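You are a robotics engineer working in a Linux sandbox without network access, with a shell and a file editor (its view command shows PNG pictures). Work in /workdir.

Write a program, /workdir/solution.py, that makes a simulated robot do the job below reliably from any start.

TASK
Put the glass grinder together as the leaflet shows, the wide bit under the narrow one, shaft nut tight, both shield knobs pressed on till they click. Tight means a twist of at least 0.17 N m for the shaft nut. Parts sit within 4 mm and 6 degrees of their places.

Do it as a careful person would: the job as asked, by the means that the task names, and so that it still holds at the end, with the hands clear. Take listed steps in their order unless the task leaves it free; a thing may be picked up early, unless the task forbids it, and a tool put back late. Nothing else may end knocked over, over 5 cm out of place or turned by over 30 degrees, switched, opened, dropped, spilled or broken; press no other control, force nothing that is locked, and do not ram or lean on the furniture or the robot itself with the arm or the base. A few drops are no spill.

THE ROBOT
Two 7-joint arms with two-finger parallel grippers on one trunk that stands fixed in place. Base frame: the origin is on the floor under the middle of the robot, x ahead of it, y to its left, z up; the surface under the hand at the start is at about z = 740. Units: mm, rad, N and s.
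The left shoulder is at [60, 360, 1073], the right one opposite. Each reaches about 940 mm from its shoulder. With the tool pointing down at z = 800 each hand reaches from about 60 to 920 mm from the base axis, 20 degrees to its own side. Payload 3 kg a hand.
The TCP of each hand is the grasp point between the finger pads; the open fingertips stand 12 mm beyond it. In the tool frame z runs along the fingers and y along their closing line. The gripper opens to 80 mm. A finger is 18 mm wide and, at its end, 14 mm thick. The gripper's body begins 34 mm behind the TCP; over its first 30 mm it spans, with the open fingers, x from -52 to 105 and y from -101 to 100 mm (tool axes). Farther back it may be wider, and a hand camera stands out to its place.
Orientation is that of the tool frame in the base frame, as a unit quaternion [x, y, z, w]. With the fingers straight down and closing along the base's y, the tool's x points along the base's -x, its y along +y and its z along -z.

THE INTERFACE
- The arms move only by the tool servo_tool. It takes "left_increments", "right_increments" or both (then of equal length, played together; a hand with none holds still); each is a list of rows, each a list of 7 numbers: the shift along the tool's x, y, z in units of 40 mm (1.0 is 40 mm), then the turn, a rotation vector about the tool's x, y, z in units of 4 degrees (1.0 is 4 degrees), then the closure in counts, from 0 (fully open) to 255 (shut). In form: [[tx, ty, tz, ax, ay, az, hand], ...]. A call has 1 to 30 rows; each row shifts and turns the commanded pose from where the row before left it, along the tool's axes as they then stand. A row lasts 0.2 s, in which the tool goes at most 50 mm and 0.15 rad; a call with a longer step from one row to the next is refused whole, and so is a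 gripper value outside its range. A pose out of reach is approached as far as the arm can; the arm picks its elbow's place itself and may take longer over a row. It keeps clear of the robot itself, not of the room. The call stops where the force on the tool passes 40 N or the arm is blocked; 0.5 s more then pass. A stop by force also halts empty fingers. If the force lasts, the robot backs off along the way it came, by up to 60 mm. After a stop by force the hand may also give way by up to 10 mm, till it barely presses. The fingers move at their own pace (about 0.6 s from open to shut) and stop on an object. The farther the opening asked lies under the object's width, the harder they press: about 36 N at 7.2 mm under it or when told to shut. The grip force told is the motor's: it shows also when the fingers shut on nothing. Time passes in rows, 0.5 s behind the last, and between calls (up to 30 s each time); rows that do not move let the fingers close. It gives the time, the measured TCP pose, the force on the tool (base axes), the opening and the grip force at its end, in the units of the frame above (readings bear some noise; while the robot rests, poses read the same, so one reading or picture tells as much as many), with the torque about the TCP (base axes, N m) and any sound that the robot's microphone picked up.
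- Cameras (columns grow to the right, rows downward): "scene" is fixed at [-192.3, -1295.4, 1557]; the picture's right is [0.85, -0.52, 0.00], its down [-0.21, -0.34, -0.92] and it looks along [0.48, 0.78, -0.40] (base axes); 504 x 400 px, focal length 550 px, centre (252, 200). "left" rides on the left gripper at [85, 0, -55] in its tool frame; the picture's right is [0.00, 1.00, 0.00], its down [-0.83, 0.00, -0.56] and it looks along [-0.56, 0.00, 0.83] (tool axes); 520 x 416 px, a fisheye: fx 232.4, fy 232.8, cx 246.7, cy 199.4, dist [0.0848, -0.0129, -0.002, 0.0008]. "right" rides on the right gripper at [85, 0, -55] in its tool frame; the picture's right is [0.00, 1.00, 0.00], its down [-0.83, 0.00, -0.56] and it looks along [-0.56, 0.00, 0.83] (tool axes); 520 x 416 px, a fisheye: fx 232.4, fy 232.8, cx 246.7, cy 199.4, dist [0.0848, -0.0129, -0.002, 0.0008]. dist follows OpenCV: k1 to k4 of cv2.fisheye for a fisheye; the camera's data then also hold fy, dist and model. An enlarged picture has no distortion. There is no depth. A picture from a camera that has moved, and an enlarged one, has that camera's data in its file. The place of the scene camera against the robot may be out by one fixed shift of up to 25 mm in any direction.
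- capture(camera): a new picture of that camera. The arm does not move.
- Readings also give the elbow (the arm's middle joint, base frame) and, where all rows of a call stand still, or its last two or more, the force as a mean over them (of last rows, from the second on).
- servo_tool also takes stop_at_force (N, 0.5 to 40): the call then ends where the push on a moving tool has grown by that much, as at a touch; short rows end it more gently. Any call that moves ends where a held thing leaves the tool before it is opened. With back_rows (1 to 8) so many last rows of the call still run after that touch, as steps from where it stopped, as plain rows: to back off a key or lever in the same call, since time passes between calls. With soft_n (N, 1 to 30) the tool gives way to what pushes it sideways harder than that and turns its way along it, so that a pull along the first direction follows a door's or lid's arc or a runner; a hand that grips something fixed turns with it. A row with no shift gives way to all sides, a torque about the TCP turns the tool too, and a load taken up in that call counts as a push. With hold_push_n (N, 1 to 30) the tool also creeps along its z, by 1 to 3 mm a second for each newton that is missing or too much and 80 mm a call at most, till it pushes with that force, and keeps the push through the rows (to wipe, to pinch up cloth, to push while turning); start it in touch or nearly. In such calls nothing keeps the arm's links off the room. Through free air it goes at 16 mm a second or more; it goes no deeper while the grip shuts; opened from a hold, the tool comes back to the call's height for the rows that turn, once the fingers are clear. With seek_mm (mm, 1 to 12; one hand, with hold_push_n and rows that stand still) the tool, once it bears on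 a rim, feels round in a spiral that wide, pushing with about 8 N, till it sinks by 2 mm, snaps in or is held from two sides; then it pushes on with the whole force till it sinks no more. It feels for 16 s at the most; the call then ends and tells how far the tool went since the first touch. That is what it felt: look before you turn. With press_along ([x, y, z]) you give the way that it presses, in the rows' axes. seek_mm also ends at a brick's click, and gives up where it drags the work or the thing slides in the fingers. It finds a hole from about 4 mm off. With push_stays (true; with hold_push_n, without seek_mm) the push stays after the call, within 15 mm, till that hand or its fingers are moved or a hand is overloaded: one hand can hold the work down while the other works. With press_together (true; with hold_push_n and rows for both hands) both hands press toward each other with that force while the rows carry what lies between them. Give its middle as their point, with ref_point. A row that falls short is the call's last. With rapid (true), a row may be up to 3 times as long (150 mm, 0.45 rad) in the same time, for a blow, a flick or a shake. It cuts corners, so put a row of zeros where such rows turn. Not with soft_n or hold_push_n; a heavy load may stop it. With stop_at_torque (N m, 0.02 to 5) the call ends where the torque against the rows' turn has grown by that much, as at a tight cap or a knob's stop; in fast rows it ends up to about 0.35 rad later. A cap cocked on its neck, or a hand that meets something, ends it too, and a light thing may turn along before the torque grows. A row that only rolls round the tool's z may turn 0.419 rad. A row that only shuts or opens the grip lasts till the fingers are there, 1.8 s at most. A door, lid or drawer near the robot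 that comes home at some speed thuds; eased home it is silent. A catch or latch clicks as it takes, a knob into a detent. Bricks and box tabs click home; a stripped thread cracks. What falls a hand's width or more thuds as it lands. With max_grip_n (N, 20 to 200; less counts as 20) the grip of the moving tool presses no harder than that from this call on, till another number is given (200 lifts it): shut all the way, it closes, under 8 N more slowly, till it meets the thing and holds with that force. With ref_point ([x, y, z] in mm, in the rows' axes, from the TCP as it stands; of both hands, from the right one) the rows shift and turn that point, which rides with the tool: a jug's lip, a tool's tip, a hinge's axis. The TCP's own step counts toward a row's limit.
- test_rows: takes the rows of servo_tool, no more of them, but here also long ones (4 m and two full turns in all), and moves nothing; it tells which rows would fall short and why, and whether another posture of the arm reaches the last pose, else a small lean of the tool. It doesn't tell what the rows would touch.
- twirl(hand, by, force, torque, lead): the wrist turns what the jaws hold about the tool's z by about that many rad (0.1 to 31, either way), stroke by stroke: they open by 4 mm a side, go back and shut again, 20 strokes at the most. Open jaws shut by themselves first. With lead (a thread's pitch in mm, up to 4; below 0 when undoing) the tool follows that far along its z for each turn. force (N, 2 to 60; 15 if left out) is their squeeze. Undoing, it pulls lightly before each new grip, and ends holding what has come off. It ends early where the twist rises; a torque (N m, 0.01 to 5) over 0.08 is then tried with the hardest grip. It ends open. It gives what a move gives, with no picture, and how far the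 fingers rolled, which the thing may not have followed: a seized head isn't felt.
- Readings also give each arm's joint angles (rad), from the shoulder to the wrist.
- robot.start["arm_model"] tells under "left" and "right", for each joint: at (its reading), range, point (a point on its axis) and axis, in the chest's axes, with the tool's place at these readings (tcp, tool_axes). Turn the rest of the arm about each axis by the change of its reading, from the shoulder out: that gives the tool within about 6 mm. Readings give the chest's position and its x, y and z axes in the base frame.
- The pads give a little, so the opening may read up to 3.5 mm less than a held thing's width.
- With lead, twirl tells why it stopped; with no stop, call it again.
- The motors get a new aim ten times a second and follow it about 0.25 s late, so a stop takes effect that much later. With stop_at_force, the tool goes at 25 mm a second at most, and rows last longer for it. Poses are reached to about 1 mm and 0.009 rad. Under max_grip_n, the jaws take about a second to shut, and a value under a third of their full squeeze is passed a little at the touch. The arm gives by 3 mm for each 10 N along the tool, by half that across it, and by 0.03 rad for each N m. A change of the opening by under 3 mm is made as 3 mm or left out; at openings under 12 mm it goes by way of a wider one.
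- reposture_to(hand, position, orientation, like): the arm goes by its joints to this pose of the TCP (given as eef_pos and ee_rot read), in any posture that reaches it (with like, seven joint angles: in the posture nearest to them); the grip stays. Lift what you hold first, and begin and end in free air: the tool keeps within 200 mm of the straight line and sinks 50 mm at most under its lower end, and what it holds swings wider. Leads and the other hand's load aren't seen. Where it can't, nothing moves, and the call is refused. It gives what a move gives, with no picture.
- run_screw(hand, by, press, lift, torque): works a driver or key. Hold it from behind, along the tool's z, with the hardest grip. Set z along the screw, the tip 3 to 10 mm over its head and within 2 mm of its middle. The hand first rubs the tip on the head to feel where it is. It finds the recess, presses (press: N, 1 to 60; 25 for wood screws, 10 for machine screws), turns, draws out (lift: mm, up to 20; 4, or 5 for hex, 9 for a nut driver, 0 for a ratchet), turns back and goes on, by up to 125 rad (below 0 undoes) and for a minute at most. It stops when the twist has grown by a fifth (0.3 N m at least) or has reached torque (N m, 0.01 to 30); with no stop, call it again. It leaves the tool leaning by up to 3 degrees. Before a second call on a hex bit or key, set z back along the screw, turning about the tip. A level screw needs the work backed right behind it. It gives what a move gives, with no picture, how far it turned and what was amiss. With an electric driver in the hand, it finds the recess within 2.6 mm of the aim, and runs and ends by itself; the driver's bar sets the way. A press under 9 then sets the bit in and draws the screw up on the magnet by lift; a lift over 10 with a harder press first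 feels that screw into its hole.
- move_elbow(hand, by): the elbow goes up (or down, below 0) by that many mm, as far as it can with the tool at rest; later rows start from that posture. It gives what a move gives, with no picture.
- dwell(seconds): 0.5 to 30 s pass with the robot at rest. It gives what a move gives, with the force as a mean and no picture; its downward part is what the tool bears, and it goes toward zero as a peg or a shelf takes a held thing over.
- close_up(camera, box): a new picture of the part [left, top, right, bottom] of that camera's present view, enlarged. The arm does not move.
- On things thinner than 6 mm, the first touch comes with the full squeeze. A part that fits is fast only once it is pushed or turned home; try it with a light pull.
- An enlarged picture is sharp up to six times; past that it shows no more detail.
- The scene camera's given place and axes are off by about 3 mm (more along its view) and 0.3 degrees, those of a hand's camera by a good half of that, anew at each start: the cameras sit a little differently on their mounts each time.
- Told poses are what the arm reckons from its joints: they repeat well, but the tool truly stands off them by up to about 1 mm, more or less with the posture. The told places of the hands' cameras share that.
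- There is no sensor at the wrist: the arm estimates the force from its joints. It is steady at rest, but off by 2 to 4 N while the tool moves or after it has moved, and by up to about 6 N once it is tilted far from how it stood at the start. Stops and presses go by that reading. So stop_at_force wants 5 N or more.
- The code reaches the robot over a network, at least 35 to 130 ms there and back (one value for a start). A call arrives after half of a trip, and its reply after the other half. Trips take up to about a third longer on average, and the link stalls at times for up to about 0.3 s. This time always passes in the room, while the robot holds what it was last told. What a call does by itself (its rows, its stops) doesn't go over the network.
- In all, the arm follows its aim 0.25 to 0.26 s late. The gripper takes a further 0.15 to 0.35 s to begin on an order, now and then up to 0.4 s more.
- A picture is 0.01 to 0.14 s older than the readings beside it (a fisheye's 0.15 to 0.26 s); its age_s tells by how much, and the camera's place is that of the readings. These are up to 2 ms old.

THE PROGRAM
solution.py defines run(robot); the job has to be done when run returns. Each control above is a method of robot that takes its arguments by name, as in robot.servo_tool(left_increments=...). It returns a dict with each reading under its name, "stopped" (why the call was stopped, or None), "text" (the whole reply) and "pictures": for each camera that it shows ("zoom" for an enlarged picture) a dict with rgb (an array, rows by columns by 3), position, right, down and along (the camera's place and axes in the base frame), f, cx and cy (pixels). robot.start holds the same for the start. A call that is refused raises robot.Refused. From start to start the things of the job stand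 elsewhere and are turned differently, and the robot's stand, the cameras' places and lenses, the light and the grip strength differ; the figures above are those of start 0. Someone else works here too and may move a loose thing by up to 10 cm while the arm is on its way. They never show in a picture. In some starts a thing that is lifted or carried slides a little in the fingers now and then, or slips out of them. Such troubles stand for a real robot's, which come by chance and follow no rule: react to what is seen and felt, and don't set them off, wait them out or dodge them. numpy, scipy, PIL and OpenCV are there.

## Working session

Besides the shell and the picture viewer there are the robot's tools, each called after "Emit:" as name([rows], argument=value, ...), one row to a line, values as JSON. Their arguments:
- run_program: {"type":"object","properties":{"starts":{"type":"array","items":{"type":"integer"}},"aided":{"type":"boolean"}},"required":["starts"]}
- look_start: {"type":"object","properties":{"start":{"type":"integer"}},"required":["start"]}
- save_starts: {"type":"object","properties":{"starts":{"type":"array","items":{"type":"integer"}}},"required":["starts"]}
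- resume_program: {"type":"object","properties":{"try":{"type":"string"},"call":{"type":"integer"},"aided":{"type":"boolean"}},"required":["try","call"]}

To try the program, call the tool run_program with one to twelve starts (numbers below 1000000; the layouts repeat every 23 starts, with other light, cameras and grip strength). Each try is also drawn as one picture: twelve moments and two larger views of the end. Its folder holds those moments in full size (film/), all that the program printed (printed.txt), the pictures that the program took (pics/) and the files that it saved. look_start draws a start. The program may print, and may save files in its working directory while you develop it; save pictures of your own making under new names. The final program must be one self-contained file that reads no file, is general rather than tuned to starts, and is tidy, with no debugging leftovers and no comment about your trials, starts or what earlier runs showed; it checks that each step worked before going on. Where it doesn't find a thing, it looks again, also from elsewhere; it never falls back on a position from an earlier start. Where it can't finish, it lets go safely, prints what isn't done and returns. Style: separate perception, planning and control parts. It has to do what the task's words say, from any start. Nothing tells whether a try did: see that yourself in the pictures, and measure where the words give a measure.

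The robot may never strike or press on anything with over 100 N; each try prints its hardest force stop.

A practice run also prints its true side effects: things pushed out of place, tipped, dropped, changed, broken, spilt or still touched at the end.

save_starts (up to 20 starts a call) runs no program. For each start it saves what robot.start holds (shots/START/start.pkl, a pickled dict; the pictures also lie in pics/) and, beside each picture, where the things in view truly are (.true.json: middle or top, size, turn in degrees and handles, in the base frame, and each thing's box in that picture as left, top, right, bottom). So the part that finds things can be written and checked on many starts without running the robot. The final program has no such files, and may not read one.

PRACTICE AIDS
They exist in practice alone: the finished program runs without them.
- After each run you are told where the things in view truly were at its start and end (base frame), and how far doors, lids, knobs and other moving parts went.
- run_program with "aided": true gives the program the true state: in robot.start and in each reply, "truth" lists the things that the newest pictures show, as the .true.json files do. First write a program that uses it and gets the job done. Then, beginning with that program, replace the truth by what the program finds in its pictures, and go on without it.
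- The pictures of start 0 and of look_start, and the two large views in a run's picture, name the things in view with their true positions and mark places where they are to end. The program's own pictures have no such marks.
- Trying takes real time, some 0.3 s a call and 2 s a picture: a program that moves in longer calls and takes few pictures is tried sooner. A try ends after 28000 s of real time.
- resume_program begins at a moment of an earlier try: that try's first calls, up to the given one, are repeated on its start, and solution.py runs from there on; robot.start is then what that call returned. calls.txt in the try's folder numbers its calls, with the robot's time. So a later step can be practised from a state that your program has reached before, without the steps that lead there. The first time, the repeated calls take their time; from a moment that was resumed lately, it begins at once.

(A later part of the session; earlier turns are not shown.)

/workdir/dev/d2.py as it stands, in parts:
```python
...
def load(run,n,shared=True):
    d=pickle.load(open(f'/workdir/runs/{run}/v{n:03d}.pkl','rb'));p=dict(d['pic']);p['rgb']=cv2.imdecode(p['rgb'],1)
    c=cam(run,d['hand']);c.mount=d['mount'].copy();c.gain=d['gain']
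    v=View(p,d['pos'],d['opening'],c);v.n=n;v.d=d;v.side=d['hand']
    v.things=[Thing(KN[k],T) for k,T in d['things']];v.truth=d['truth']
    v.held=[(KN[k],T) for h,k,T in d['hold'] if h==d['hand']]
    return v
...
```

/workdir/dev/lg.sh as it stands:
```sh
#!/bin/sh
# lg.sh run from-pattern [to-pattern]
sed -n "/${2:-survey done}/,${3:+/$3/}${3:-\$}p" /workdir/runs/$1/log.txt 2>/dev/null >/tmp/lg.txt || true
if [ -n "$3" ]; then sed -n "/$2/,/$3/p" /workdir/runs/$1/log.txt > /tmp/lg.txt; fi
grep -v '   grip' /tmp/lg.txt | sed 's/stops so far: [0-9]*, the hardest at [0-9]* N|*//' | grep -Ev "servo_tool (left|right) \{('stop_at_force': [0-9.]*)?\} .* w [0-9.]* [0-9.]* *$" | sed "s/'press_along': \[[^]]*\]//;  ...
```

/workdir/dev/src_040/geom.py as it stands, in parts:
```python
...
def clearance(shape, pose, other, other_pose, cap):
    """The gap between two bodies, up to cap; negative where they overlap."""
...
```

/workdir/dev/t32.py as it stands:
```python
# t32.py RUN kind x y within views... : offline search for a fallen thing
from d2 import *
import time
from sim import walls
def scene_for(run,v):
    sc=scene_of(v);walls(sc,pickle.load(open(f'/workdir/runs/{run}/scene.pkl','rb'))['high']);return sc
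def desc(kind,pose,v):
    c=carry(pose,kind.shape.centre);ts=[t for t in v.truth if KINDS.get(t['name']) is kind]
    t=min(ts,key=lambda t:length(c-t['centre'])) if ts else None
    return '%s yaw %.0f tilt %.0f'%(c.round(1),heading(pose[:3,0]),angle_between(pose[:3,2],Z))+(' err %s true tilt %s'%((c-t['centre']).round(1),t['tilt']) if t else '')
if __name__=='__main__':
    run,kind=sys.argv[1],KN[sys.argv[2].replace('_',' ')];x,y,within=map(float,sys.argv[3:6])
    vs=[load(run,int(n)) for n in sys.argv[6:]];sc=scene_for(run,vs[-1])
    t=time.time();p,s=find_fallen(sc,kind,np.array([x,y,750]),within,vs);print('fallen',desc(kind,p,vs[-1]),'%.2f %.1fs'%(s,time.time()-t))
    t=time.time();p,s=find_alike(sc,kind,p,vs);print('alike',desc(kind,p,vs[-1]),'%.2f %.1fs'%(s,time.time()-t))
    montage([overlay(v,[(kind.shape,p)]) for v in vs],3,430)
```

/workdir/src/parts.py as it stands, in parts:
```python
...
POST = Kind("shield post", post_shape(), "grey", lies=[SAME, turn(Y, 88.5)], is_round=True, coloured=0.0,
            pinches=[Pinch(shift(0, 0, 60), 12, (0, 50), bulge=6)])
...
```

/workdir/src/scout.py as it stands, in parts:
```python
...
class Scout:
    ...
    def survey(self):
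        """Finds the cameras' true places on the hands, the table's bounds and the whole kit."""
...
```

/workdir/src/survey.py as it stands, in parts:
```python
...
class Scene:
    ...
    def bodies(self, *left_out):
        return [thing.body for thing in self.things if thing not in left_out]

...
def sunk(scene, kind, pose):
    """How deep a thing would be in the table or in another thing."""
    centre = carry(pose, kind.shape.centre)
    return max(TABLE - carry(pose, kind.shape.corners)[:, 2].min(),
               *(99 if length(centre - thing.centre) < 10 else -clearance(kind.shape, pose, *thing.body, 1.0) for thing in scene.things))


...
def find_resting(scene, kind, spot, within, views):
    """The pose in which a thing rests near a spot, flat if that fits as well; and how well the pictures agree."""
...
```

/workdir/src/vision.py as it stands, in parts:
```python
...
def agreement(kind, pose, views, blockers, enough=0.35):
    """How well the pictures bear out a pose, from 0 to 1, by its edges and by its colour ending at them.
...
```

```bash
cd /workdir/dev; W=175 ./lg.sh 041_start9 | cut -c1-175 | head -90
```

```text
[59 c203 t313] survey done cpu 12 real 223
[59 c203 t313] drops [11, 12, 13]
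[59 c203 t313] ===== narrow guard state11_203.pkl cpu 13 real 223
[59 c203 t313] route narrow guard [841. -54. 795.] ('2.9', 'left', '[819. -57. 827.] yaw -171 lean 30', 'direct [720. 401. 886.] yaw 0 lean 30') 0.5s
[59 c203 t313] route narrow guard [834. -10. 795.] ('1.7', 'left', '[825. -10. 828.] yaw -170 lean 30', 'direct [708. 401. 886.] yaw 0 lean 30') 0.4s
[60 c209 t326] near narrow guard [833.8 -10.5 794.9] yaw 9.1 tilt 2.3 err [-0.2 0.5 0.9] d [-0.5 -0.6 0.2 -0.1 -0.1 -0.3] s 0.92 [59]
[61 c223 t342] held narrow guard d(tool) [-0. -0. -0. 0.1 0. 0. ] err [0.5 0.7 -0.4] [60]
[61 c223 t342] route narrow guard [834. -11. 842.] ('0.7', 'left', '[824. -11. 874.] yaw -170 lean 30', 'direct [708. 401. 886.] yaw 0 lean 30')
[61 c224 t346] INJECTED DROP narrow guard [787.51 118.99 931.26]
[61 c225 t348] left {} [785.1, 126.2, 965.5] F [0.1, -0.2, -0.3] w 17.0 0.0 heard: thud
[61 c228 t352] MISHAP the narrow guard is not in the fingers
[63 c235 t363] examine narrow guard [796.6 143.7 772.2] yaw 124.6 tilt 41.0 err [-44.4 198.7 -21.8] score 0.14 3.7s
[65 c241 t375] examine narrow guard [849.7 119.3 794.1] yaw 1.4 tilt 89.5 err [8.7 174.3 0.1] score 0.18 4.0s
[72 c270 t428] examine narrow guard [583.1 57.7 761.8] yaw 118.1 tilt 99.1 err [0.1 -0.3 -0.2] score 0.95 1.3s
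[72 c270 t428] route narrow guard [841. -54. 795.] ('2.9', 'left', '[819. -57. 827.] yaw -171 lean 30', 'direct [720. 401. 886.] yaw 0 lean 30') 0.4s
[72 c270 t428] route narrow guard [583. 58. 762.] ('6.3', 'right', '[562. 46. 772.] yaw 28 lean 9', 'handover') 3.4s
[73 c274 t440] near narrow guard [840.7 -54.3 794.8] yaw 9.2 tilt 2.1 err [-0.3 0.7 0.8] d [0.1 0.2 0.2 -0.1 -0. 0.6] s 0.95 [72]
[74 c283 t451] held narrow guard d(tool) [-0. -0. -0. 0.1 0. -0.1] err [0.9 -0. 0.5] [73]
[74 c283 t451] route narrow guard [841. -55. 843.] ('0.9', 'left', '[819. -57. 875.] yaw -170 lean 31', 'direct [720. 401. 886.] yaw 0 lean 30')
[75 c289 t466] group housing d [0.2 -0.1 -0.1 0. -0. -0. ] err [0.5 0.4 -0.1] s 0.56 [74]
[76 c290 t466] held narrow guard d(tool) [-0. -0. 0. 0. -0. -0.] err [-1.4 -0.3 0.5] [75]
[77 c297 t481] held narrow guard d(tool) [-1.6 0. -0.7 -0. -0.3 -0. ] err [0.7 0.7 0.1] [76]
[78 c301 t486] held narrow guard d(tool) [0. 0. 0. -0. 0. 0.1] err [0.8 0.6 0.1] [77]
[78 c301 t486] group housing d [0. 0.2 0.2 -0. -0. 0. ] err [0.5 0.6 0.1] s 0.57 [74, 77]
[78 c310 t496] lowered, left 0.3
[80 c318 t508] SEATED [2.3 -0. ] s 0.88 TRUE off [-0. -2. -0.] tilt 4 [78, 79]
[80 c318 t508] ===== narrow guard state12_318.pkl cpu 28 real 404
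[80 c318 t508] route narrow guard [583. 58. 762.] ('6.3', 'right', '[562. 46. 772.] yaw 28 lean 9', 'handover') 5.1s
[81 c325 t528] near narrow guard [583.3 57.6 761.9] yaw 118.0 tilt 98.7 err [0.3 -0.4 -0.1] d [0.2 -0.1 0.1 0.1 0.5 -0.2] s 0.93 [80]
[82 c340 t546] held narrow guard d(tool) [-0.5 0.5 -0.2 0.4 0.2 -0.7] err [-0. 0.1 0.2] [81]
[82 c340 t546] route narrow guard [583. 58. 807.] ('2.9', 'right', '[561. 46. 812.] yaw 28 lean 9', 'handover') 2.3s
[82 c341 t554] INJECTED DROP narrow guard [598.16 6.14 1058.63]
[82 c342 t556] right {} [606.0, -16.5, 1050.0] F [0.8, 1.0, 2.4] w 68.7 0.0 heard: thud
[82 c345 t560] MISHAP the narrow guard is not in the fingers
[84 c352 t572] examine narrow guard [588.4 10.2 754.9] yaw 13.6 tilt 90.1 err [0.4 0.2 -0.1] score 0.90 0.5s
[84 c352 t572] route narrow guard [588. 10. 755.] ('8.9', 'left', '[586. 31. 771.] yaw -84 lean 30', 'direct [700. 175. 873.] yaw -90 lean 60') 6.4s
[85 c361 t595] near narrow guard [587.8 11. 754.9] yaw 13.9 tilt 89.9 err [-0.2 1. -0.1] d [-0.5 0.8 0.1 -0.2 -0.1 0.4] s 0.96 [84]
[85 c366 t604] left f7.0 [585.7, 31.4, 769.0] F [0.9, 0.2, 1.9] w 68.9 0.0 stop 6: force
[86 c371 t609] held narrow guard d(tool) [-3.6 0.8 1.4 -1.4 0.2 -1.3] err [0.6 0.4 0.5] [85]
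[86 c371 t609] route narrow guard [589. 7. 803.] ('1.9', 'left', '[586. 32. 816.] yaw -84 lean 31', 'direct [700. 177. 877.] yaw -90 lean 59')
[87 c376 t620] group housing d [0. -0.2 0.3 0. -0. -0. ] err [0.6 0.5 0.3] s 0.66 [86]
[88 c377 t620] held narrow guard d(tool) [-0.5 -0. 0.5 0.1 -0.1 0.2] err [0.4 0.3 -0.1] [87]
[89 c382 t632] held narrow guard d(tool) [0. 0. 0. 0. 0. 0.] err [0.3 0.1 -0.1] [88]
[90 c386 t636] held narrow guard d(tool) [-0.4 0. 0.2 0.1 -0.2 -0.1] err [0.4 -0.3 -1.6] [89]
[90 c386 t636] group housing d [0.1 -0.2 0.1 0. -0. 0. ] err [0.6 0.3 0.4] s 0.66 [86, 89]
[90 c395 t646] lowered, left -1.3
[92 c402 t657] SEATED [2.3 -0. ] s 0.88 TRUE off [0. 3. -0.] tilt 4 [90, 91]
[92 c402 t657] ===== shield post state13_402.pkl cpu 44 real 538
[92 c402 t657] route shield post [636. 5. 817.] ('0.8', 'left', '[636. 5. 851.] yaw -29 lean 0', 'direct [649. 402. 908.] yaw -60 lean 0') 1.0s
[92 c402 t657] route shield post [638. -50. 817.] ('0.6', 'left', '[638. -50. 851.] yaw -119 lean 0', 'direct [649. 402. 908.] yaw -60 lean 0') 0.5s
[93 c407 t665] near shield post [635.5 -45.6 817.2] yaw 1.3 tilt 0.0 err [0.5 0.4 -0.8] d [-2.3 4.1 -0.2 0. 0.1 0.1] s 0.78 [92]
[93 c407 t665] MISHAP the shield post is not where it was
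[95 c414 t676] examine shield post [635.6 -45.2 817.4] yaw -6.4 tilt 0.1 err [0.6 0.8 -0.6] score 0.00 5.1s
[97 c420 t689] examine shield post [551. -66.2 755.3] yaw 2.2 tilt 88.4 err [-84. -20.2 -62.7] score 0.00 6.5s
[107 c459 t800] examine shield post [838.4 126.5 746.7] yaw 88.8 tilt 89.8 err [204.4 117.5 -71.3] score 0.53 8.8s
[110 c471 t861] examine shield post [838.8 126.1 746.7] yaw 91.1 tilt 88.9 err [204.8 117.1 -71.3] score 0.49 7.6s
[113 c483 t904] examine shield post [837.5 183.1 747.2] yaw 89.9 tilt 89.5 err [203.5 174.1 -70.8] score 0.46 7.6s
[116 c498 t949] examine shield post [847. -104.5 757.3] yaw 10.8 tilt 88.6 err [212. -58.5 -60.7] score 0.05 10.7s
[116 c498 t949] route shield post [636. 5. 817.] ('0.7', 'left', '[636. 5. 851.] yaw -29 lean 0', 'direct [649. 402. 908.] yaw -45 lean 0') 0.4s
[116 c498 t949] route shield post [838. 127. 747.] None 1.9s
[117 c505 t971] near shield post [633.5 8.1 817.1] yaw 1.3 tilt 1.1 err [-0.5 -0.9 -0.9] d [-2.4 2.9 -0.3 -0.9 0.4 0.2] s 0.53 [116]
[118 c519 t987] held shield post d(tool) [0.3 0.2 -0.4 -0.3 -0.5 -0. ] err [0.1 -0.1 -0.1] [117]
[118 c519 t987] route shield post [633. 8. 864.] ('0.0', 'left', '[634. 8. 898.] yaw -29 lean 1', 'direct [649. 402. 908.] yaw 15 lean 0')
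[118 c520 t990] INJECTED DROP shield post [636.31 88.05 995.08]
[118 c521 t991] left {} [636.6, 88.3, 1028.3] F [-0.4, 0.4, 0.7] w 25.8 0.1 heard: thud
[118 c524 t996] MISHAP the shield post is not in the fingers
[120 c531 t1005] examine shield post [636. 86.8 817.3] yaw -5.3 tilt 0.1 err [0. -0.2 -0.7] score 0.64 0.3s
[120 c531 t1005] route shield post [838. 127. 747.] None 2.1s
[120 c531 t1005] route shield post [636. 87. 817.] ('0.7', 'left', '[636. 87. 851.] yaw -140 lean 0', 'direct [649. 402. 908.] yaw -60 lean 0') 0.4s
[121 c536 t1013] near shield post [635.9 86.7 817.2] yaw -5.4 tilt 0.2 err [-0.1 -0.3 -0.8] d [-0.1 -0.1 -0.1 -0. 0.2 -0. ] s 0.82 [120]
[122 c547 t1027] held shield post d(tool) [-0.5 -0. -0.1 0.1 0.1 -0. ] err [-0.7 -0.3 -1. ] [121]
[122 c547 t1027] route shield post [635. 87. 864.] ('0.2', 'left', '[636. 87. 898.] yaw -140 lean 0', 'direct [649. 403. 908.] yaw -150 lean 0')
[123 c551 t1034] group housing d [-0.4 -0.2 -0.1 0. -0. 0. ] err [0.3 0.1 -0.1] s 0.46 [122]
[124 c552 t1034] held shield post d(tool) [0.3 0. -0.2 0. -0.1 -0. ] err [-0.1 0.1 -0.3] [123]
[125 c556 t1039] held shield post d(tool) [0.2 0.1 -0.1 -0.1 -0. 0. ] err [-0.2 0.4 -0.8] [124]
[125 c556 t1039] group housing d [0.1 0.1 -0.1 -0. -0. 0. ] err [0.3 0.2 -0.2] s 0.51 [122, 124]
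[125 c565 t1050] lowered, left -0.3
[127 c572 t1060] SEATED [0.5 -0.6] s 0.71 TRUE off [1. 0. 0.] tilt 0 [125, 126]
[127 c573 t1063] not done: ['water tray', 'shaft seal', 'filler block', 'wick sponge', 'wide bit', 'narrow bit', 'shaft nut', 'work grid', 'work grid', 'fence', 'wide guard', 
[127 c573 t1063] END cpu 194 real 723 mem 251
```

```bash
cd /workdir/dev; W=175 ./lg.sh 041_start16 | grep -v "refit\|group\|SEATED\|lowered" | head -90
```

```text
[59 c213 t338] survey done cpu 10 real 237
[59 c213 t338] drops [11, 12, 13]
[59 c213 t338] ===== narrow guard state11_213.pkl cpu 10 real 237
[59 c213 t338] route narrow guard [815. -138. 795.] ('3.8', 'right', '[796. -137. 833.] yaw -178 lean 45', 'direct [647. 288. 891.] yaw -179 lean 45') 0.8s
[59 c213 t338] route narrow guard [816. -93. 795.] ('2.1', 'left', '[794. -92. 828.] yaw -179 lean 30', 'direct [687. 288. 885.] yaw 1 lean 30') 0.2s
[60 c218 t348] near narrow guard [815.2 -92.9 794.2] yaw 0.1 tilt 2.6 err [0.2 0.1 0.2] d [-0.6 0.2 -0.5 -0.2 -0.2 -0.4] s 0.91 [59]
[61 c232 t364] held narrow guard d(tool) [0. -0. 0. 0.1 0. -0.1] err [-0.1 0.1 0. ] [60]
[61 c232 t364] route narrow guard [815. -93. 841.] ('0.6', 'left', '[793. -91. 874.] yaw -179 lean 30', 'direct [644. 288. 885.] yaw -179 lean 30')
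[61 c233 t366] INJECTED DROP narrow guard [787.95 -23.32 896.48]
[61 c234 t367] left {} [766.3, -21.9, 929.5] F [-1.0, 0.1, -0.5] w 17.0 0.0 heard: thud
[61 c237 t371] MISHAP the narrow guard is not in the fingers
[64 c248 t392] examine narrow guard [794. 33.7 749. ] yaw 19.0 tilt 90.1 err [-0. 0.7 -1. ] score 0.87 4.3s
[64 c248 t392] route narrow guard [815. -138. 795.] ('3.8', 'right', '[796. -137. 833.] yaw -178 lean 45', 'direct [647. 288. 891.] yaw -179 lean 45') 0.3s
[64 c248 t392] route narrow guard [794. 34. 749.] None 1.7s
[65 c256 t414] near narrow guard [815.1 -138.1 794.6] yaw 0.3 tilt 2.5 err [0.1 -0.1 0.6] d [0.5 0.1 -0.2 -0.1 0. -0.4] s 0.99 [64]
[66 c270 t430] held narrow guard d(tool) [-0. -0.1 -0. 0.1 0. -0.1] err [0.1 0.5 1.5] [65]
[66 c270 t430] route narrow guard [815. -138. 841.] ('2.0', 'right', '[797. -137. 880.] yaw -179 lean 45', 'direct [647. 288. 891.] yaw -179 lean 45')
[68 c275 t437] held narrow guard d(tool) [-0. -0. -0. 0. -0. -0.] err [0.7 0.5 1. ] [67]
[69 c279 t448] held narrow guard d(tool) [-1. 0. 0. -0. 0.2 -0. ] err [0.2 0.7 0.3] [68]
[70 c283 t452] held narrow guard d(tool) [-0. -0. 0. 0. -0. -0.] err [-0.3 0.3 -0.1] [69]
[72 c299 t473] ===== narrow guard state12_299.pkl cpu 19 real 359
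[72 c299 t473] route narrow guard [794. 34. 749.] None 2.3s
[72 c299 t473] route narrow guard [794. 34. 749.] None 2.3s
[72 c299 t473] room for narrow guard None 0.3s
[72 c299 t473] MISHAP no hand can get at the narrow guard
[74 c307 t493] examine narrow guard [793.1 32.9 747.2] yaw 19.3 tilt 90.3 err [-0.9 -0.1 -2.8] score 0.69 0.5s
[74 c307 t493] route narrow guard [793. 33. 747.] ('22.0', 'left', '[791. 15. 769.] yaw -175 lean 11', 'drag [766. 32. 769.] yaw -175 lean 11') 2.1s
[75 c316 t517] near narrow guard [794.2 33.2 749.5] yaw 19.1 tilt 90.2 err [0.2 0.2 -0.5] d [1.2 0.3 2.3 -2.8 7.8 -0.2] s 0.97 [74]
[75 c318 t521] left f7.0 [791.0, 14.9, 768.7] F [-0.3, 0.8, 0.7] w 25.0 0.1 stop 9: force
[75 c319 t523] left {push: 10.0, } [768.7, 30.3, 768.2] F [3.2, -2.2, 10.1] w 25.0 0.1 
[77 c329 t542] examine narrow guard [770.5 50.7 749. ] yaw 17.3 tilt 90.4 err [-0.5 -0.3 -1. ] score 0.85 2.6s
[77 c329 t542] route narrow guard [771. 51. 749.] ('22.0', 'left', '[770. 33. 771.] yaw -177 lean 5', 'drag [761. -6. 771.] yaw -177 lean 5') 2.0s
[78 c337 t561] near narrow guard [770.9 51.2 749.4] yaw 17.4 tilt 90.1 err [-0.1 0.2 -0.6] d [0.4 0.5 0.3 -0.5 0.9 0.1] s 0.98 [77]
[78 c339 t566] left f7.0 [770.7, 32.7, 767.3] F [-0.8, 1.3, 0.1] w 25.0 0.1 stop 10: force
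[78 c340 t569] left {push: 10.0, } [763.0, -4.9, 766.3] F [1.3, 5.3, 10.0] w 25.0 0.1 
[80 c349 t588] examine narrow guard [762. 12.9 749.2] yaw 16.3 tilt 89.3 err [-0. 0.9 -0.8] score 0.89 2.2s
[80 c349 t588] route narrow guard [762. 13. 749.] ('8.6', 'left', '[759. 24. 763.] yaw -74 lean 3', 'handover') 2.7s
[81 c353 t596] near narrow guard [761.6 13.1 749. ] yaw 16.1 tilt 89.7 err [-0.4 1.1 -1. ] d [-0.4 0.1 -0.2 0.1 -1.9 -0. ] s 0.97 [80]
[81 c365 t612] MISHAP the narrow guard is not in the fingers
[83 c372 t622] examine narrow guard [774. 15.8 741. ] yaw 14.9 tilt 90.5 err [0. 0.8 0. ] score 0.00 3.9s
[85 c380 t640] examine narrow guard [773.7 15.6 741.4] yaw 14.8 tilt 90.3 err [-0.3 0.6 0.4] score 0.00 6.5s
[90 c403 t695] NOT FOUND narrow guard
[108 c465 t785] NOT FOUND narrow guard
[114 c484 t813] NO PATH nopath484.pkl right [750. -100. 1085.]
[114 c484 t813] MISHAP the right arm finds no way
[123 c515 t866] NO PATH nopath515.pkl left [750. 130. 1085.]
[123 c515 t866] MISHAP the left arm finds no way
[124 c519 t875] NOT FOUND narrow guard
[124 c519 t875] MISHAP the narrow guard is nowhere to be seen
[126 c526 t886] examine narrow guard [773.7 15.8 741.7] yaw 15.1 tilt 91.1 err [-0.3 0.8 0.7] score 0.00 3.8s
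[128 c534 t904] examine narrow guard [774.3 16.3 741.2] yaw 14.7 tilt 89.3 err [0.3 1.3 0.2] score 0.00 6.9s
[133 c551 t947] NOT FOUND narrow guard
[151 c614 t1038] NOT FOUND narrow guard
[157 c633 t1066] NO PATH nopath633.pkl right [750. -100. 1085.]
[157 c633 t1066] MISHAP the right arm finds no way
[166 c664 t1119] NO PATH nopath664.pkl left [750. 130. 1085.]
[166 c664 t1119] MISHAP the left arm finds no way
[167 c668 t1128] NOT FOUND narrow guard
[167 c668 t1128] MISHAP the narrow guard is nowhere to be seen
[169 c675 t1141] examine narrow guard [773.9 15.9 741.2] yaw 14.8 tilt 90.4 err [-0.1 0.9 0.2] score 0.00 3.1s
[171 c684 t1160] examine narrow guard [774.7 16.6 740.5] yaw 14.7 tilt 89.4 err [0.7 1.6 -0.5] score 0.00 5.2s
[176 c702 t1202] NOT FOUND narrow guard
[194 c765 t1294] NOT FOUND narrow guard
[200 c784 t1322] NO PATH nopath784.pkl right [750. -100. 1085.]
[200 c784 t1322] MISHAP the right arm finds no way
[209 c815 t1374] NO PATH nopath815.pkl left [750. 130. 1085.]
[209 c815 t1374] MISHAP the left arm finds no way
[210 c819 t1383] NOT FOUND narrow guard
[210 c819 t1383] MISHAP the narrow guard is nowhere to be seen
[212 c826 t1395] examine narrow guard [773.8 15.7 741.5] yaw 15.1 tilt 90.9 err [-0.2 0.7 0.5] score 0.00 3.3s
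[214 c835 t1414] examine narrow guard [774.6 16.5 740.8] yaw 14.7 tilt 89.4 err [0.6 1.5 -0.2] score 0.00 6.1s
[219 c853 t1457] NOT FOUND narrow guard
[237 c916 t1548] NOT FOUND narrow guard
[243 c935 t1576] NO PATH nopath935.pkl right [750. -100. 1085.]
[243 c935 t1576] MISHAP the right arm finds no way
[252 c966 t1629] NO PATH nopath966.pkl left [750. 130. 1085.]
[252 c966 t1629] MISHAP the left arm finds no way
[253 c970 t1638] NOT FOUND narrow guard
[253 c970 t1638] MISHAP the narrow guard is nowhere to be seen
[255 c977 t1649] examine narrow guard [774. 15.7 741.4] yaw 15.1 tilt 91.1 err [0. 0.7 0.4] score 0.00 3.3s
[257 c985 t1667] examine narrow guard [774.8 16.3 740.8] yaw 14.7 tilt 89.4 err [0.8 1.3 -0.2] score 0.00 6.1s
[262 c1002 t1708] NOT FOUND narrow guard
[280 c1065 t1799] NOT FOUND narrow guard
[286 c1084 t1827] NO PATH nopath1084.pkl right [750. -100. 1085.]
[286 c1084 t1827] MISHAP the right arm finds no way
[295 c1115 t1880] NO PATH nopath1115.pkl left [750. 130. 1085.]
[295 c1115 t1880] MISHAP the left arm finds no way
[296 c1119 t1889] NOT FOUND narrow guard
[296 c1119 t1889] MISHAP the narrow guard is nowhere to be seen
[298 c1126 t1900] examine narrow guard [773.7 15.7 741.3] yaw 15.0 tilt 91.0 err [-0.3 0.7 0.3] score 0.00 3.0s
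```

```bash
cd /workdir/dev; python3 d2.py 041_start16 4 -390 62 63 74 77 79 80 81 82; grep -n "c35[3-9]\|c36[0-5]" ../runs/041_start16/log.txt | cut -c1-220; python3 - <<'EOF'
import pickle,numpy as np
d=pickle.load(open('/workdir/runs/041_start16/v082.pkl','rb'))
print([(k,T[:3,3].round().tolist()) for k,T in d['things']])
EOF
```

```text
79:[81 c353 t596]    near narrow guard [761.6  13.1 749. ] yaw 16.1 tilt 89.7 err [-0.4  1.1 -1. ] tr(yaw 16.0 tilt 90) d [-0.4  0.1 -0.2  0.1 -1.9 -0. ] s 0.97 [80]
80:[81 c364 t610]    grip 0.0 21.5
81:[81 c365 t612] MISHAP the narrow guard is not in the fingers
[('leaflet', [836.0, 162.0, 741.0]), ('housing', [617.0, 182.0, 740.0]), ('board', [660.0, -155.0, 739.0]), ('shield post', [660.0, -127.0, 752.0]), ('shield post', [661.0, -183.0, 752.0]), ('rack', [815.0, -140.0, 740.0]), ('wide guard', [816.0, -185.0, 752.0]), ('narrow guard', [666.0, 288.0, 810.0]), ('water tray', [503.0, 451.0, 740.0]), ('work grid', [901.0, 558.0, 739.0]), ('work grid', [734.0, 460.0, 740.0]), ('eye shield', [641.0, 696.0, 740.0]), ('fence', [650.0, -283.0, 739.0]), ('shaft seal', [781.0, -267.0, 740.0]), ('filler block', [901.0, -147.0, 741.0]), ('wick sponge', [495.0, 140.0, 739.0]), ('wide bit', [495.0, -217.0, 739.0]), ('narrow bit', [735.0, 35.0, 739.0]), ('shaft nut', [623.0, -42.0, 753.0]), ('shield knob', [771.0, 18.0, 739.0]), ('shield knob', [499.0, -101.0, 748.0])]
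```

View /tmp/m.png

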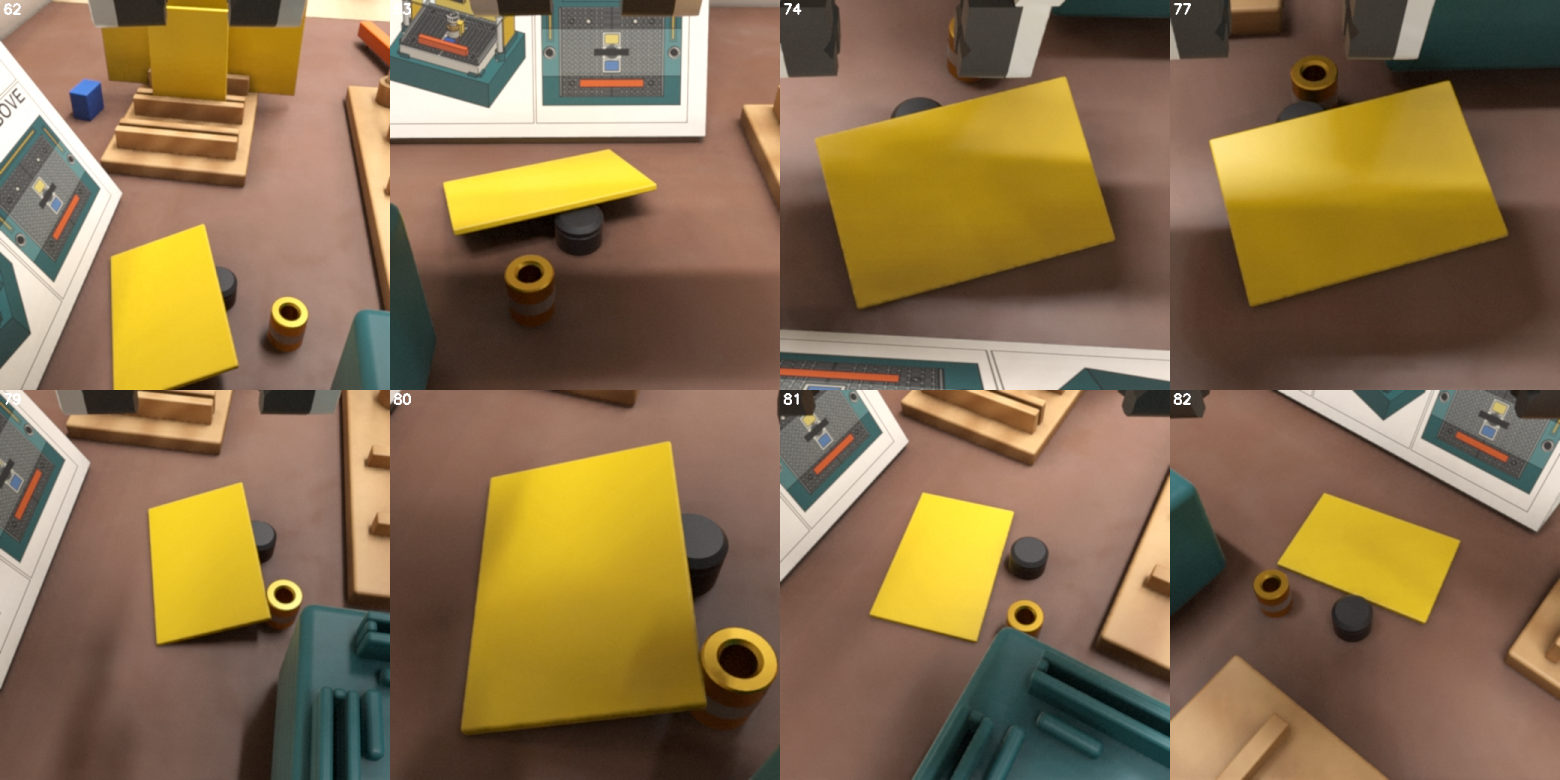

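```bash
cd /workdir/dev; W=170 ./lg.sh 041_start2 | grep -v "refit\|group\|lowered\|held\|thud" | head -60; sed -n 275,356p ../src/vision.py
```

```text
[60 c213 t346] survey done cpu 12 real 244
[60 c213 t346] drops [11, 12, 13]
[60 c213 t346] ===== narrow guard state11_213.pkl cpu 12 real 244
[60 c213 t346] route narrow guard [900. -82. 795.] ('5.4', 'right', '[878. -80. 828.] yaw 177 lean 30', 'handover') 2.6s
[60 c213 t346] route narrow guard [903. -37. 795.] ('7.2', 'right', '[877. -37. 834.] yaw -175 lean 30', 'handover') 5.2s
[61 c220 t371] near narrow guard [900. -82.4 794.8] yaw -3.8 tilt 1.7 err [-0. 0.6 0.8] d [0.1 -0.5 -0.1 0.5 -0.1 -0.5] s 0.98 [60]
[62 c234 t387] route narrow guard [900. -83. 842.] ('4.0', 'right', '[878. -80. 875.] yaw 177 lean 30', 'handover') 1.5s
[62 c235 t392] INJECTED DROP narrow guard [745.97 -27.58 957.35]
[62 c239 t397] MISHAP the narrow guard is not in the fingers
[65 c252 t425] examine narrow guard [789.8 33.1 742.8] yaw 98.9 tilt 90.1 err [-0.2 0.1 1.8] score 0.65 6.2s
[65 c252 t425] route narrow guard [903. -37. 795.] ('6.6', 'right', '[877. -37. 834.] yaw -175 lean 30', 'handover') 7.3s
[65 c252 t425] route narrow guard [790. 33. 743.] ('12.9', 'left', '[806. 36. 758.] yaw 9 lean 15', 'rest [380. -42. 757.] yaw -90 lean 15') 1.4s
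[66 c256 t441] near narrow guard [902.6 -39.1 795. ] yaw -3.5 tilt 4.0 err [-0.4 -1.1 1. ] d [-0.3 -2.2 -0.2 -1.9 0. -0.1] s 0.91 [65]
[67 c270 t457] route narrow guard [903. -39. 842.] ('3.6', 'right', '[878. -39. 881.] yaw -174 lean 30', 'handover') 2.3s
[70 c290 t491] route narrow guard [605. 17. 1052.] ('0.0', 'left', '[603. 31. 1056.] yaw 64 lean 76', 'direct [696. 355. 869.] yaw -1 lean 0')
[76 c324 t547] SEATED [2.3 -0.1] s 0.84 TRUE off [-0. 2. -0.] tilt 176 [74, 75]
[76 c324 t547] ===== narrow guard state12_324.pkl cpu 41 real 444
[76 c324 t547] route narrow guard [790. 33. 743.] ('8.7', 'left', '[806. 36. 758.] yaw 9 lean 15', 'handover') 2.2s
[77 c329 t558] near narrow guard [789.5 33.1 741.8] yaw 99.2 tilt 89.9 err [-0.5 0.1 0.8] d [-0.3 -0. -1.1 0.5 -0.1 0.3] s 0.99 [76]
[78 c339 t571] route narrow guard [789. 33. 786.] ('4.3', 'left', '[806. 36. 799.] yaw 9 lean 15', 'handover') 1.7s
[78 c340 t578] INJECTED DROP narrow guard [624.83 26.91 1008.74]
[78 c344 t585] MISHAP the narrow guard is not in the fingers
[80 c351 t595] examine narrow guard [611.2 30.3 756.2] yaw 161.2 tilt 89.7 err [0.2 0.3 1.2] score 0.66 0.5s
[80 c351 t595] route narrow guard [611. 30. 756.] ('7.0', 'right', '[600. -2. 769.] yaw 71 lean 1', 'handover') 4.4s
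[81 c360 t617] near narrow guard [610.7 30.7 755.5] yaw 161.2 tilt 89.9 err [-0.3 0.7 0.5] d [-0.5 0.3 -0.7 -0.4 -0.5 -0.1] s 0.99 [80]
[81 c369 t628] right f7.0 [599.7, -1.4, 766.6] F [0.8, 0.4, 1.3] w 65.1 0.1 stop 6: force
[82 c374 t634] route narrow guard [611. 30. 802.] ('2.9', 'right', '[600. -2. 813.] yaw 71 lean 0', 'handover') 1.6s
[85 c397 t670] route narrow guard [596. 10. 1062.] ('0.0', 'left', '[594. 21. 1072.] yaw -148 lean 52', 'direct [692. 144. 867.] yaw 179 lean 0')
[91 c424 t714] SEATED [2.4 0.2] s 0.83 TRUE off [0. -3. -0.] tilt 176 [89, 90]
[91 c424 t714] ===== shield post state13_424.pkl cpu 53 real 604
[91 c424 t714] route shield post [676. -79. 819.] ('0.7', 'left', '[676. -79. 853.] yaw -136 lean 0', 'direct [645. 356. 908.] yaw -31 lean 0') 0.8s
[91 c424 t714] route shield post [677. -134. 819.] ('0.9', 'left', '[676. -134. 853.] yaw -165 lean 15', 'direct [645. 356. 908.] yaw -136 lean 15') 0.5s
[92 c429 t722] near shield post [675.4 -79.2 817.9] yaw -0.5 tilt 0.2 err [0.4 0.8 -0.1] d [-0.9 -0.3 -1. -0.2 -0.3 0.1] s 0.78 [91]
[93 c443 t738] route shield post [675. -80. 864.] ('0.1', 'left', '[676. -79. 898.] yaw -136 lean 0', 'direct [646. 357. 909.] yaw -136 lean 1')
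[93 c444 t741] INJECTED DROP shield post [668.74 -0.83 994.3 ]
[93 c448 t746] MISHAP the shield post is not in the fingers
[95 c454 t754] examine shield post [690. 20.8 769.6] yaw -79.3 tilt 92.0 err [-23. 89.8 11.6] score 0.13 5.1s
[99 c470 t794] examine shield post [712.4 -68.4 758.8] yaw 121.4 tilt 100.6 err [-0.6 0.6 0.8] score 0.33 13.7s
[110 c511 t908] examine shield post [712.3 -68.4 759.2] yaw -172.5 tilt 101.9 err [-0.7 0.6 1.2] score 0.54 8.7s
[113 c524 t942] examine shield post [853.1 138.7 746.9] yaw -0.8 tilt 90.1 err [140.1 207.7 -11.1] score 0.40 5.1s
[115 c533 t964] examine shield post [565.7 -360.6 742.9] yaw 0.2 tilt 89.1 err [-109.3 -225.6 -75.1] score 0.00 2.0s
[118 c546 t999] examine shield post [910.7 26.8 748. ] yaw -178.2 tilt 88.6 err [197.7 95.8 -10. ] score 0.28 8.1s
[118 c546 t999] route shield post [677. -134. 819.] ('1.1', 'left', '[676. -133. 853.] yaw -60 lean 15', 'direct [645. 357. 908.] yaw -16 lean 15') 0.4s
[118 c546 t999] route shield post [712. -68. 759.] ('5.9', 'right', '[673. -35. 777.] yaw 133 lean 16', 'handover') 3.8s
[119 c552 t1020] near shield post [674.4 -133.4 817.8] yaw 0.1 tilt 0.2 err [-0.6 1.6 -0.2] d [-2.2 0.5 -1. 0.1 -0. 0. ] s 0.77 [118]
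[120 c566 t1036] route shield post [675. -134. 864.] ('0.3', 'left', '[674. -133. 898.] yaw -60 lean 15', 'direct [644. 357. 908.] yaw -16 lean 15')
[125 c591 t1070] SEATED [0.6 -0.7] s 0.57 TRUE off [-0. -0. 0.] tilt 0 [123, 124]
[125 c593 t1075] not done: ['water tray', 'shaft seal', 'filler block', 'wick sponge', 'wide bit', 'narrow bit', 'shaft nut', 'work grid', 'work grid', 'fence', 'wide gua
[125 c593 t1075] END cpu 182 real 739 mem 211
                normal += rows.T @ (rows * weights[:, None])
                right += rows.T @ (weights * misses)
        pose = nudged(pose, np.linalg.solve(normal, right), centre)
    return pose


def agreement(kind, pose, views, blockers, enough=0.35):
    """How well the pictures bear out a pose, from 0 to 1, by its edges and by its colour ending at them.

    It is less where the share of the edges that is in sight is not enough.
    """
    met, coloured, seen, rim = 0.0, 0.0, 0.0, 0.0
    for view in views:
        tracing = Tracing(kind.shape, pose, view, blockers)
        if not tracing:
            continue
        pixels, normals, _ = view.normals(carry(pose, tracing.points), tracing.outward @ pose[:3, :3].T)
        slack = 0.6 + 0.3 * tracing.scale
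        offsets, strength = view.nearest_edges(pixels, normals, max(2, round(2 * slack)))
        weights = tracing.share * balanced(tracing.weights, normals)
        met += weights @ (ramp(strength, 0.018, 0.02) * np.exp(-0.5 * (offsets / slack) ** 2))
        inside, outside = (sample(view.mask(kind.colour), pixels + side * normals * (tracing.scale + 1)) for side in SIDES)
        coloured += (weights * tracing.contour) @ (inside * (1 - 0.7 * outside))
        seen, rim = seen + tracing.share, rim + weights @ tracing.contour
    colour = (coloured / (rim + 1e-9) + 0.01) / (kind.coloured + 0.01)
    return met / max(seen, enough * len(views)) * (0.3 + 0.7 * min(1.0, colour))


def scan(kind, poses, offsets, views, blockers, step):
    """A coarse score for each of the poses at each of its offsets, all in one row."""
    scores, seen = [np.zeros(len(own)) for own in offsets], np.zeros(len(poses))
    centre, reach = carry(poses[0], kind.shape.centre), max(np.sqrt(dot(own, own).max()) for own in offsets)
    for view in views:
        edges, slopes, corner, factor = view.responses(kind.colour, centre, kind.shape.radius + reach, step)
        height, width = edges.shape[1:]
        hiding = view.in_the_way(blockers, centre, kind.shape.radius)
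        inward = inverse(view.pose)
        focal, (left, top) = np.float32(view.focal * factor), np.float32((view.middle + 0.5 - corner) * factor)
        for k, pose in enumerate(poses):
            points, outward, weights, contour, share = view.outline(kind.shape, pose, hiding, 50 + kind.shape.radius / 2)
            if len(points) < 4:
                continue
            normals = view.normals(points, outward)[1].astype(np.float32)
            ways = np.round(np.arctan2(normals[:, 1], normals[:, 0]) * 8 / math.pi).astype(np.int32) % 8
            moves = (inward[:3, :3] @ offsets[k].T).astype(np.float32)[:, :, None]
            x, y, z = carry(inward, points).T.astype(np.float32)[:, None] + moves
            cell = (np.clip(y / z * focal + top, 0, height - 1).astype(np.int32) * width
                    + np.clip(x / z * focal + left, 0, width - 1).astype(np.int32))
            fall = np.clip(-slopes[0].take(cell) * normals[:, 0] - slopes[1].take(cell) * normals[:, 1], -0.3, 1.0)
            weights = balanced(weights, normals).astype(np.float32)
            scores[k] += share * (edges.take(cell + ways * height * width) @ weights + 0.7 * fall @ (weights * contour))
            seen[k] += share
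    return np.hstack([own / max(share, 0.35 * len(views)) for own, share in zip(scores, seen)])


def patch(radius, step, *axes):
    """Offsets that fill a disc or a ball spanned by the axes."""
    ticks = np.arange(-math.ceil(radius / step), math.ceil(radius / step) + 1) * step
    grid = np.array(list(itertools.product(ticks, repeat=len(axes))))
    return grid[np.linalg.norm(grid, axis=1) <= radius + step / 2] @ np.array(axes)


def search(kind, poses, offsets, views, blockers, step, trust, tries):
    """The best of the poses and offsets, fitted to the pictures, and its agreement; offsets may be a list with each pose's own."""
    offsets = offsets if isinstance(offsets, list) else [offsets] * len(poses)
    scores, ends = scan(kind, poses, offsets, views, blockers, step), np.cumsum([len(own) for own in offsets])
    tried, best = [], (0.0, poses[0])
    for number in np.argsort(-scores)[:70 * tries]:
        k = np.searchsorted(ends, number, "right")
        guess = moved(poses[k], offsets[k][number - ends[k]])
        apart = [kind.gap(guess, other) for other in tried]
        if any(distance < 2.2 * step and math.radians(angle) * kind.shape.radius < 3 * step for distance, angle in apart):
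            continue
        if len(tried) == tries or (tried and scores[number] < 0.7 * scores.max()):
            break
        tried.append(guess)
        pose = fit(kind.shape, guess, views, blockers, trust, np.geomspace(1.5 * step, 0.7, 6))
        best = max(best, (agreement(kind, pose, views, blockers), pose), key=lambda found: found[0])
    return best[1], best[0]


def camera_shift(view):
```

```bash
cd /workdir/dev; cat t33.py | head -30; cat d2.py | head -60; python3 d2.py 041_start2 4 -390 95 96 97 98 107 108 109 110
```

```text
# re-run every logged examine offline with find_resting
from t32 import *
import re
for run in sys.argv[2:]:
    L=open(f'/workdir/runs/{run}/log.txt').read().split('\n');last=None
    for l in L:
        m=re.match(r'\[(\d+) c',l)
        if not m: continue
        n=int(m[1])
        e=re.search(r'examine ([a-z ]+) \[([^\]]*)\].*score ([\d.]+)',l)
        if e and last is not None and re.search(sys.argv[1],l):
            kind=KN[e[1]];c=np.array(e[2].split(),float)+(3,-4,0)
            vs=[load(run,k) for k in range(max(last,n-3),n)];sc=scene_for(run,vs[-1])
            t=time.time();p,s=find_resting(sc,kind,c,10,vs);dt=time.time()-t
            if dt>0.8 or s<0.6: print(run,n,len(vs),kind.name,'was',e[3],'now %.2f'%s,desc(kind,p,vs[-1]),'%.1fs'%dt,flush=True)
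        if 'examine' in l or 'load' in l or 'MISHAP' in l: last=n
        if n>260: break
from data import *
from scout import *
import parts
KN={k.name:k for k in vars(parts).values() if isinstance(k,Kind)}
_c={}
def cam(run,h):
    if (run,h) not in _c:
        st=pickle.load(open('/workdir/shots/0/start.pkl','rb'));_c[run,h]=Camera(st['pictures'][h])
    return _c[run,h]
def load(run,n,shared=True):
    d=pickle.load(open(f'/workdir/runs/{run}/v{n:03d}.pkl','rb'));p=dict(d['pic']);p['rgb']=cv2.imdecode(p['rgb'],1)
    c=cam(run,d['hand']);c.mount=d['mount'].copy();c.gain=d['gain']
    v=View(p,d['pos'],d['opening'],c);v.n=n;v.d=d;v.side=d['hand']
    v.things=[Thing(KN[k],T) for k,T in d['things']];v.truth=d['truth']
    v.held=[(KN[k],T) for h,k,T in d['hold'] if h==d['hand']]
    return v
def scene_of(v):
    sc=Scene();sc.things=list(v.things);return sc
def show(run,ns,cols=3,size=520,marks=True):
    ims=[]
    for n in ns:
        v=load(run,n)
        held=[k for k,T in v.held]
        b=[t.body for t in v.things]+[(k.shape,v.tool@T) for k,T in v.held]
        im=overlay(v,[],1)
        if marks:
            im=cv2.resize((255*(v.rgb[:,:,::-1]/255.)**.75).astype(np.uint8),None,fx=1,fy=1)
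            for i,(shape,pose) in enumerate(b):
                if carry(inverse(v.pose),carry(pose,shape.centre))[2]<20: continue
                P,o,w,c,sh=v.outline(shape,pose,[v.hand]+b[:i]+b[i+1:],500)
                for (a,bb) in (v.project(P)+0.5): cv2.circle(im,(int(a),int(bb)),0,(0,255,0),-1)
            im=np.ascontiguousarray(im[::-1,::-1])
        cv2.putText(im,str(n),(4,18),0,0.6,(255,255,255),2);ims.append(im)
    montage(ims,cols,size)
if __name__=='__main__':
    show(sys.argv[1],[int(a) for a in sys.argv[4:]],int(sys.argv[2]),abs(int(sys.argv[3])),int(sys.argv[3])>0)
```

View /tmp/m.png

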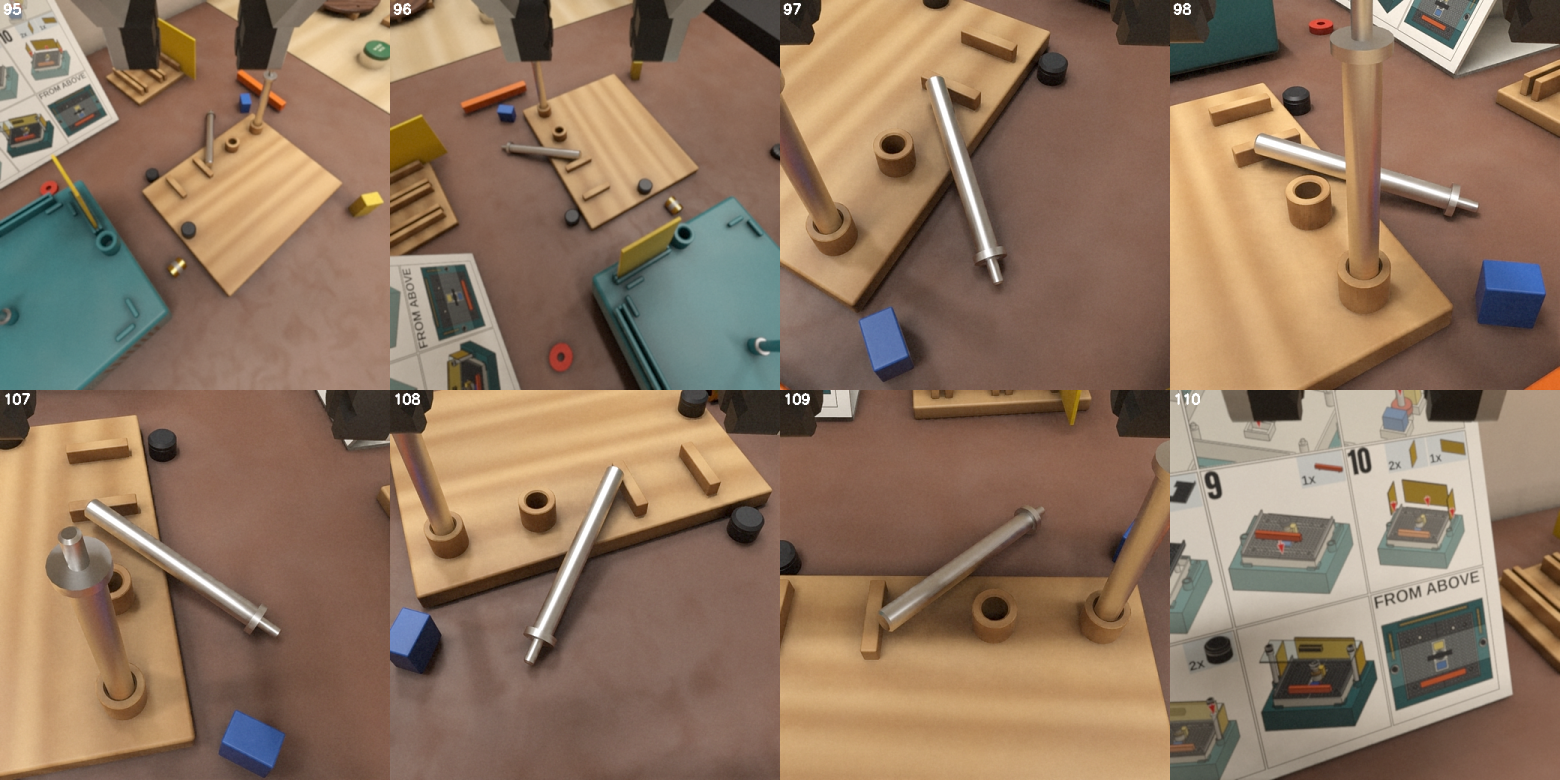

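```bash
cd /workdir/dev; cat t32.py | head -20; cat > t36.py <<'EOF'
from t32 import *
import survey
def go(run,kind,c,ns):
    vs=[load(run,k) for k in ns];sc=scene_for(run,vs[-1])
    old=survey.plausible;survey.plausible=lambda sc,k,p,s:(p,s*(sunk(sc,k,p)<8))
    p,s=find_resting(sc,kind,np.array(c,float),10,vs);survey.plausible=old
    print(run,ns,'%.2f'%s,desc(kind,p,vs[-1]),[(t.kind.name,round(float(clearance(kind.shape,p,*t.body,9.)),1)) for t in sc.things if clearance(kind.shape,p,*t.body,9.)<9],[round(agreement(kind,p,[v],sc.bodies()),2) for v in vs])
go('041_start2',POST,(712,-68,759),[96,97,98])
go('041_start2',POST,(712,-68,759),[107,108,109])
go('041_start2',POST,(853,138,747),[110,111,112])
go('041_start9',POST,(838,126,747),[104,105,106])
go('041_start9',POST,(635,-45,817),[93,94])
EOF
python3 t36.py
```

```text
# t32.py RUN kind x y within views... : offline search for a fallen thing
from d2 import *
import time
from sim import walls
def scene_for(run,v):
    sc=scene_of(v);walls(sc,pickle.load(open(f'/workdir/runs/{run}/scene.pkl','rb'))['high']);return sc
def desc(kind,pose,v):
    c=carry(pose,kind.shape.centre);ts=[t for t in v.truth if KINDS.get(t['name']) is kind]
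    t=min(ts,key=lambda t:length(c-t['centre'])) if ts else None
    return '%s yaw %.0f tilt %.0f'%(c.round(1),heading(pose[:3,0]),angle_between(pose[:3,2],Z))+(' err %s true tilt %s'%((c-t['centre']).round(1),t['tilt']) if t else '')
if __name__=='__main__':
    run,kind=sys.argv[1],KN[sys.argv[2].replace('_',' ')];x,y,within=map(float,sys.argv[3:6])
    vs=[load(run,int(n)) for n in sys.argv[6:]];sc=scene_for(run,vs[-1])
    t=time.time();p,s=find_fallen(sc,kind,np.array([x,y,750]),within,vs);print('fallen',desc(kind,p,vs[-1]),'%.2f %.1fs'%(s,time.time()-t))
    t=time.time();p,s=find_alike(sc,kind,p,vs);print('alike',desc(kind,p,vs[-1]),'%.2f %.1fs'%(s,time.time()-t))
    montage([overlay(v,[(kind.shape,p)]) for v in vs],3,430)
041_start2 [96, 97, 98] 0.49 [712.3 -68.2 758.7] yaw 173 tilt 101 err [-0.7  0.8  0.7] true tilt 100 [('board', -3.0)] [np.float64(0.32), np.float64(0.48), np.float64(0.69)]
041_start2 [107, 108, 109] 0.55 [712.3 -68.3 758.9] yaw -158 tilt 101 err [-0.7  0.7  0.9] true tilt 100 [('board', -2.5)] [np.float64(0.59), np.float64(0.51), np.float64(0.56)]
041_start2 [110, 111, 112] 0.42 [853.1 141.4 746.9] yaw 90 tilt 89 err [140.1 210.4 -11.1] true tilt 100 [('leaflet', -2.5)] [np.float64(0.58), np.float64(0.17), np.float64(0.53)]
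041_start9 [104, 105, 106] 0.54 [838.4 126.5 746.7] yaw 89 tilt 90 err [204.4 117.5 -71.3] true tilt 0 [('leaflet', -2.0)] [np.float64(0.55), np.float64(0.57), np.float64(0.49)]
041_start9 [93, 94] 0.20 [616.4 -79.1 776.3] yaw 19 tilt 78 err [-18.6 -33.1 -41.7] true tilt 0 [('board', 3.4)] [np.float64(0.33), np.float64(0.06)]
```

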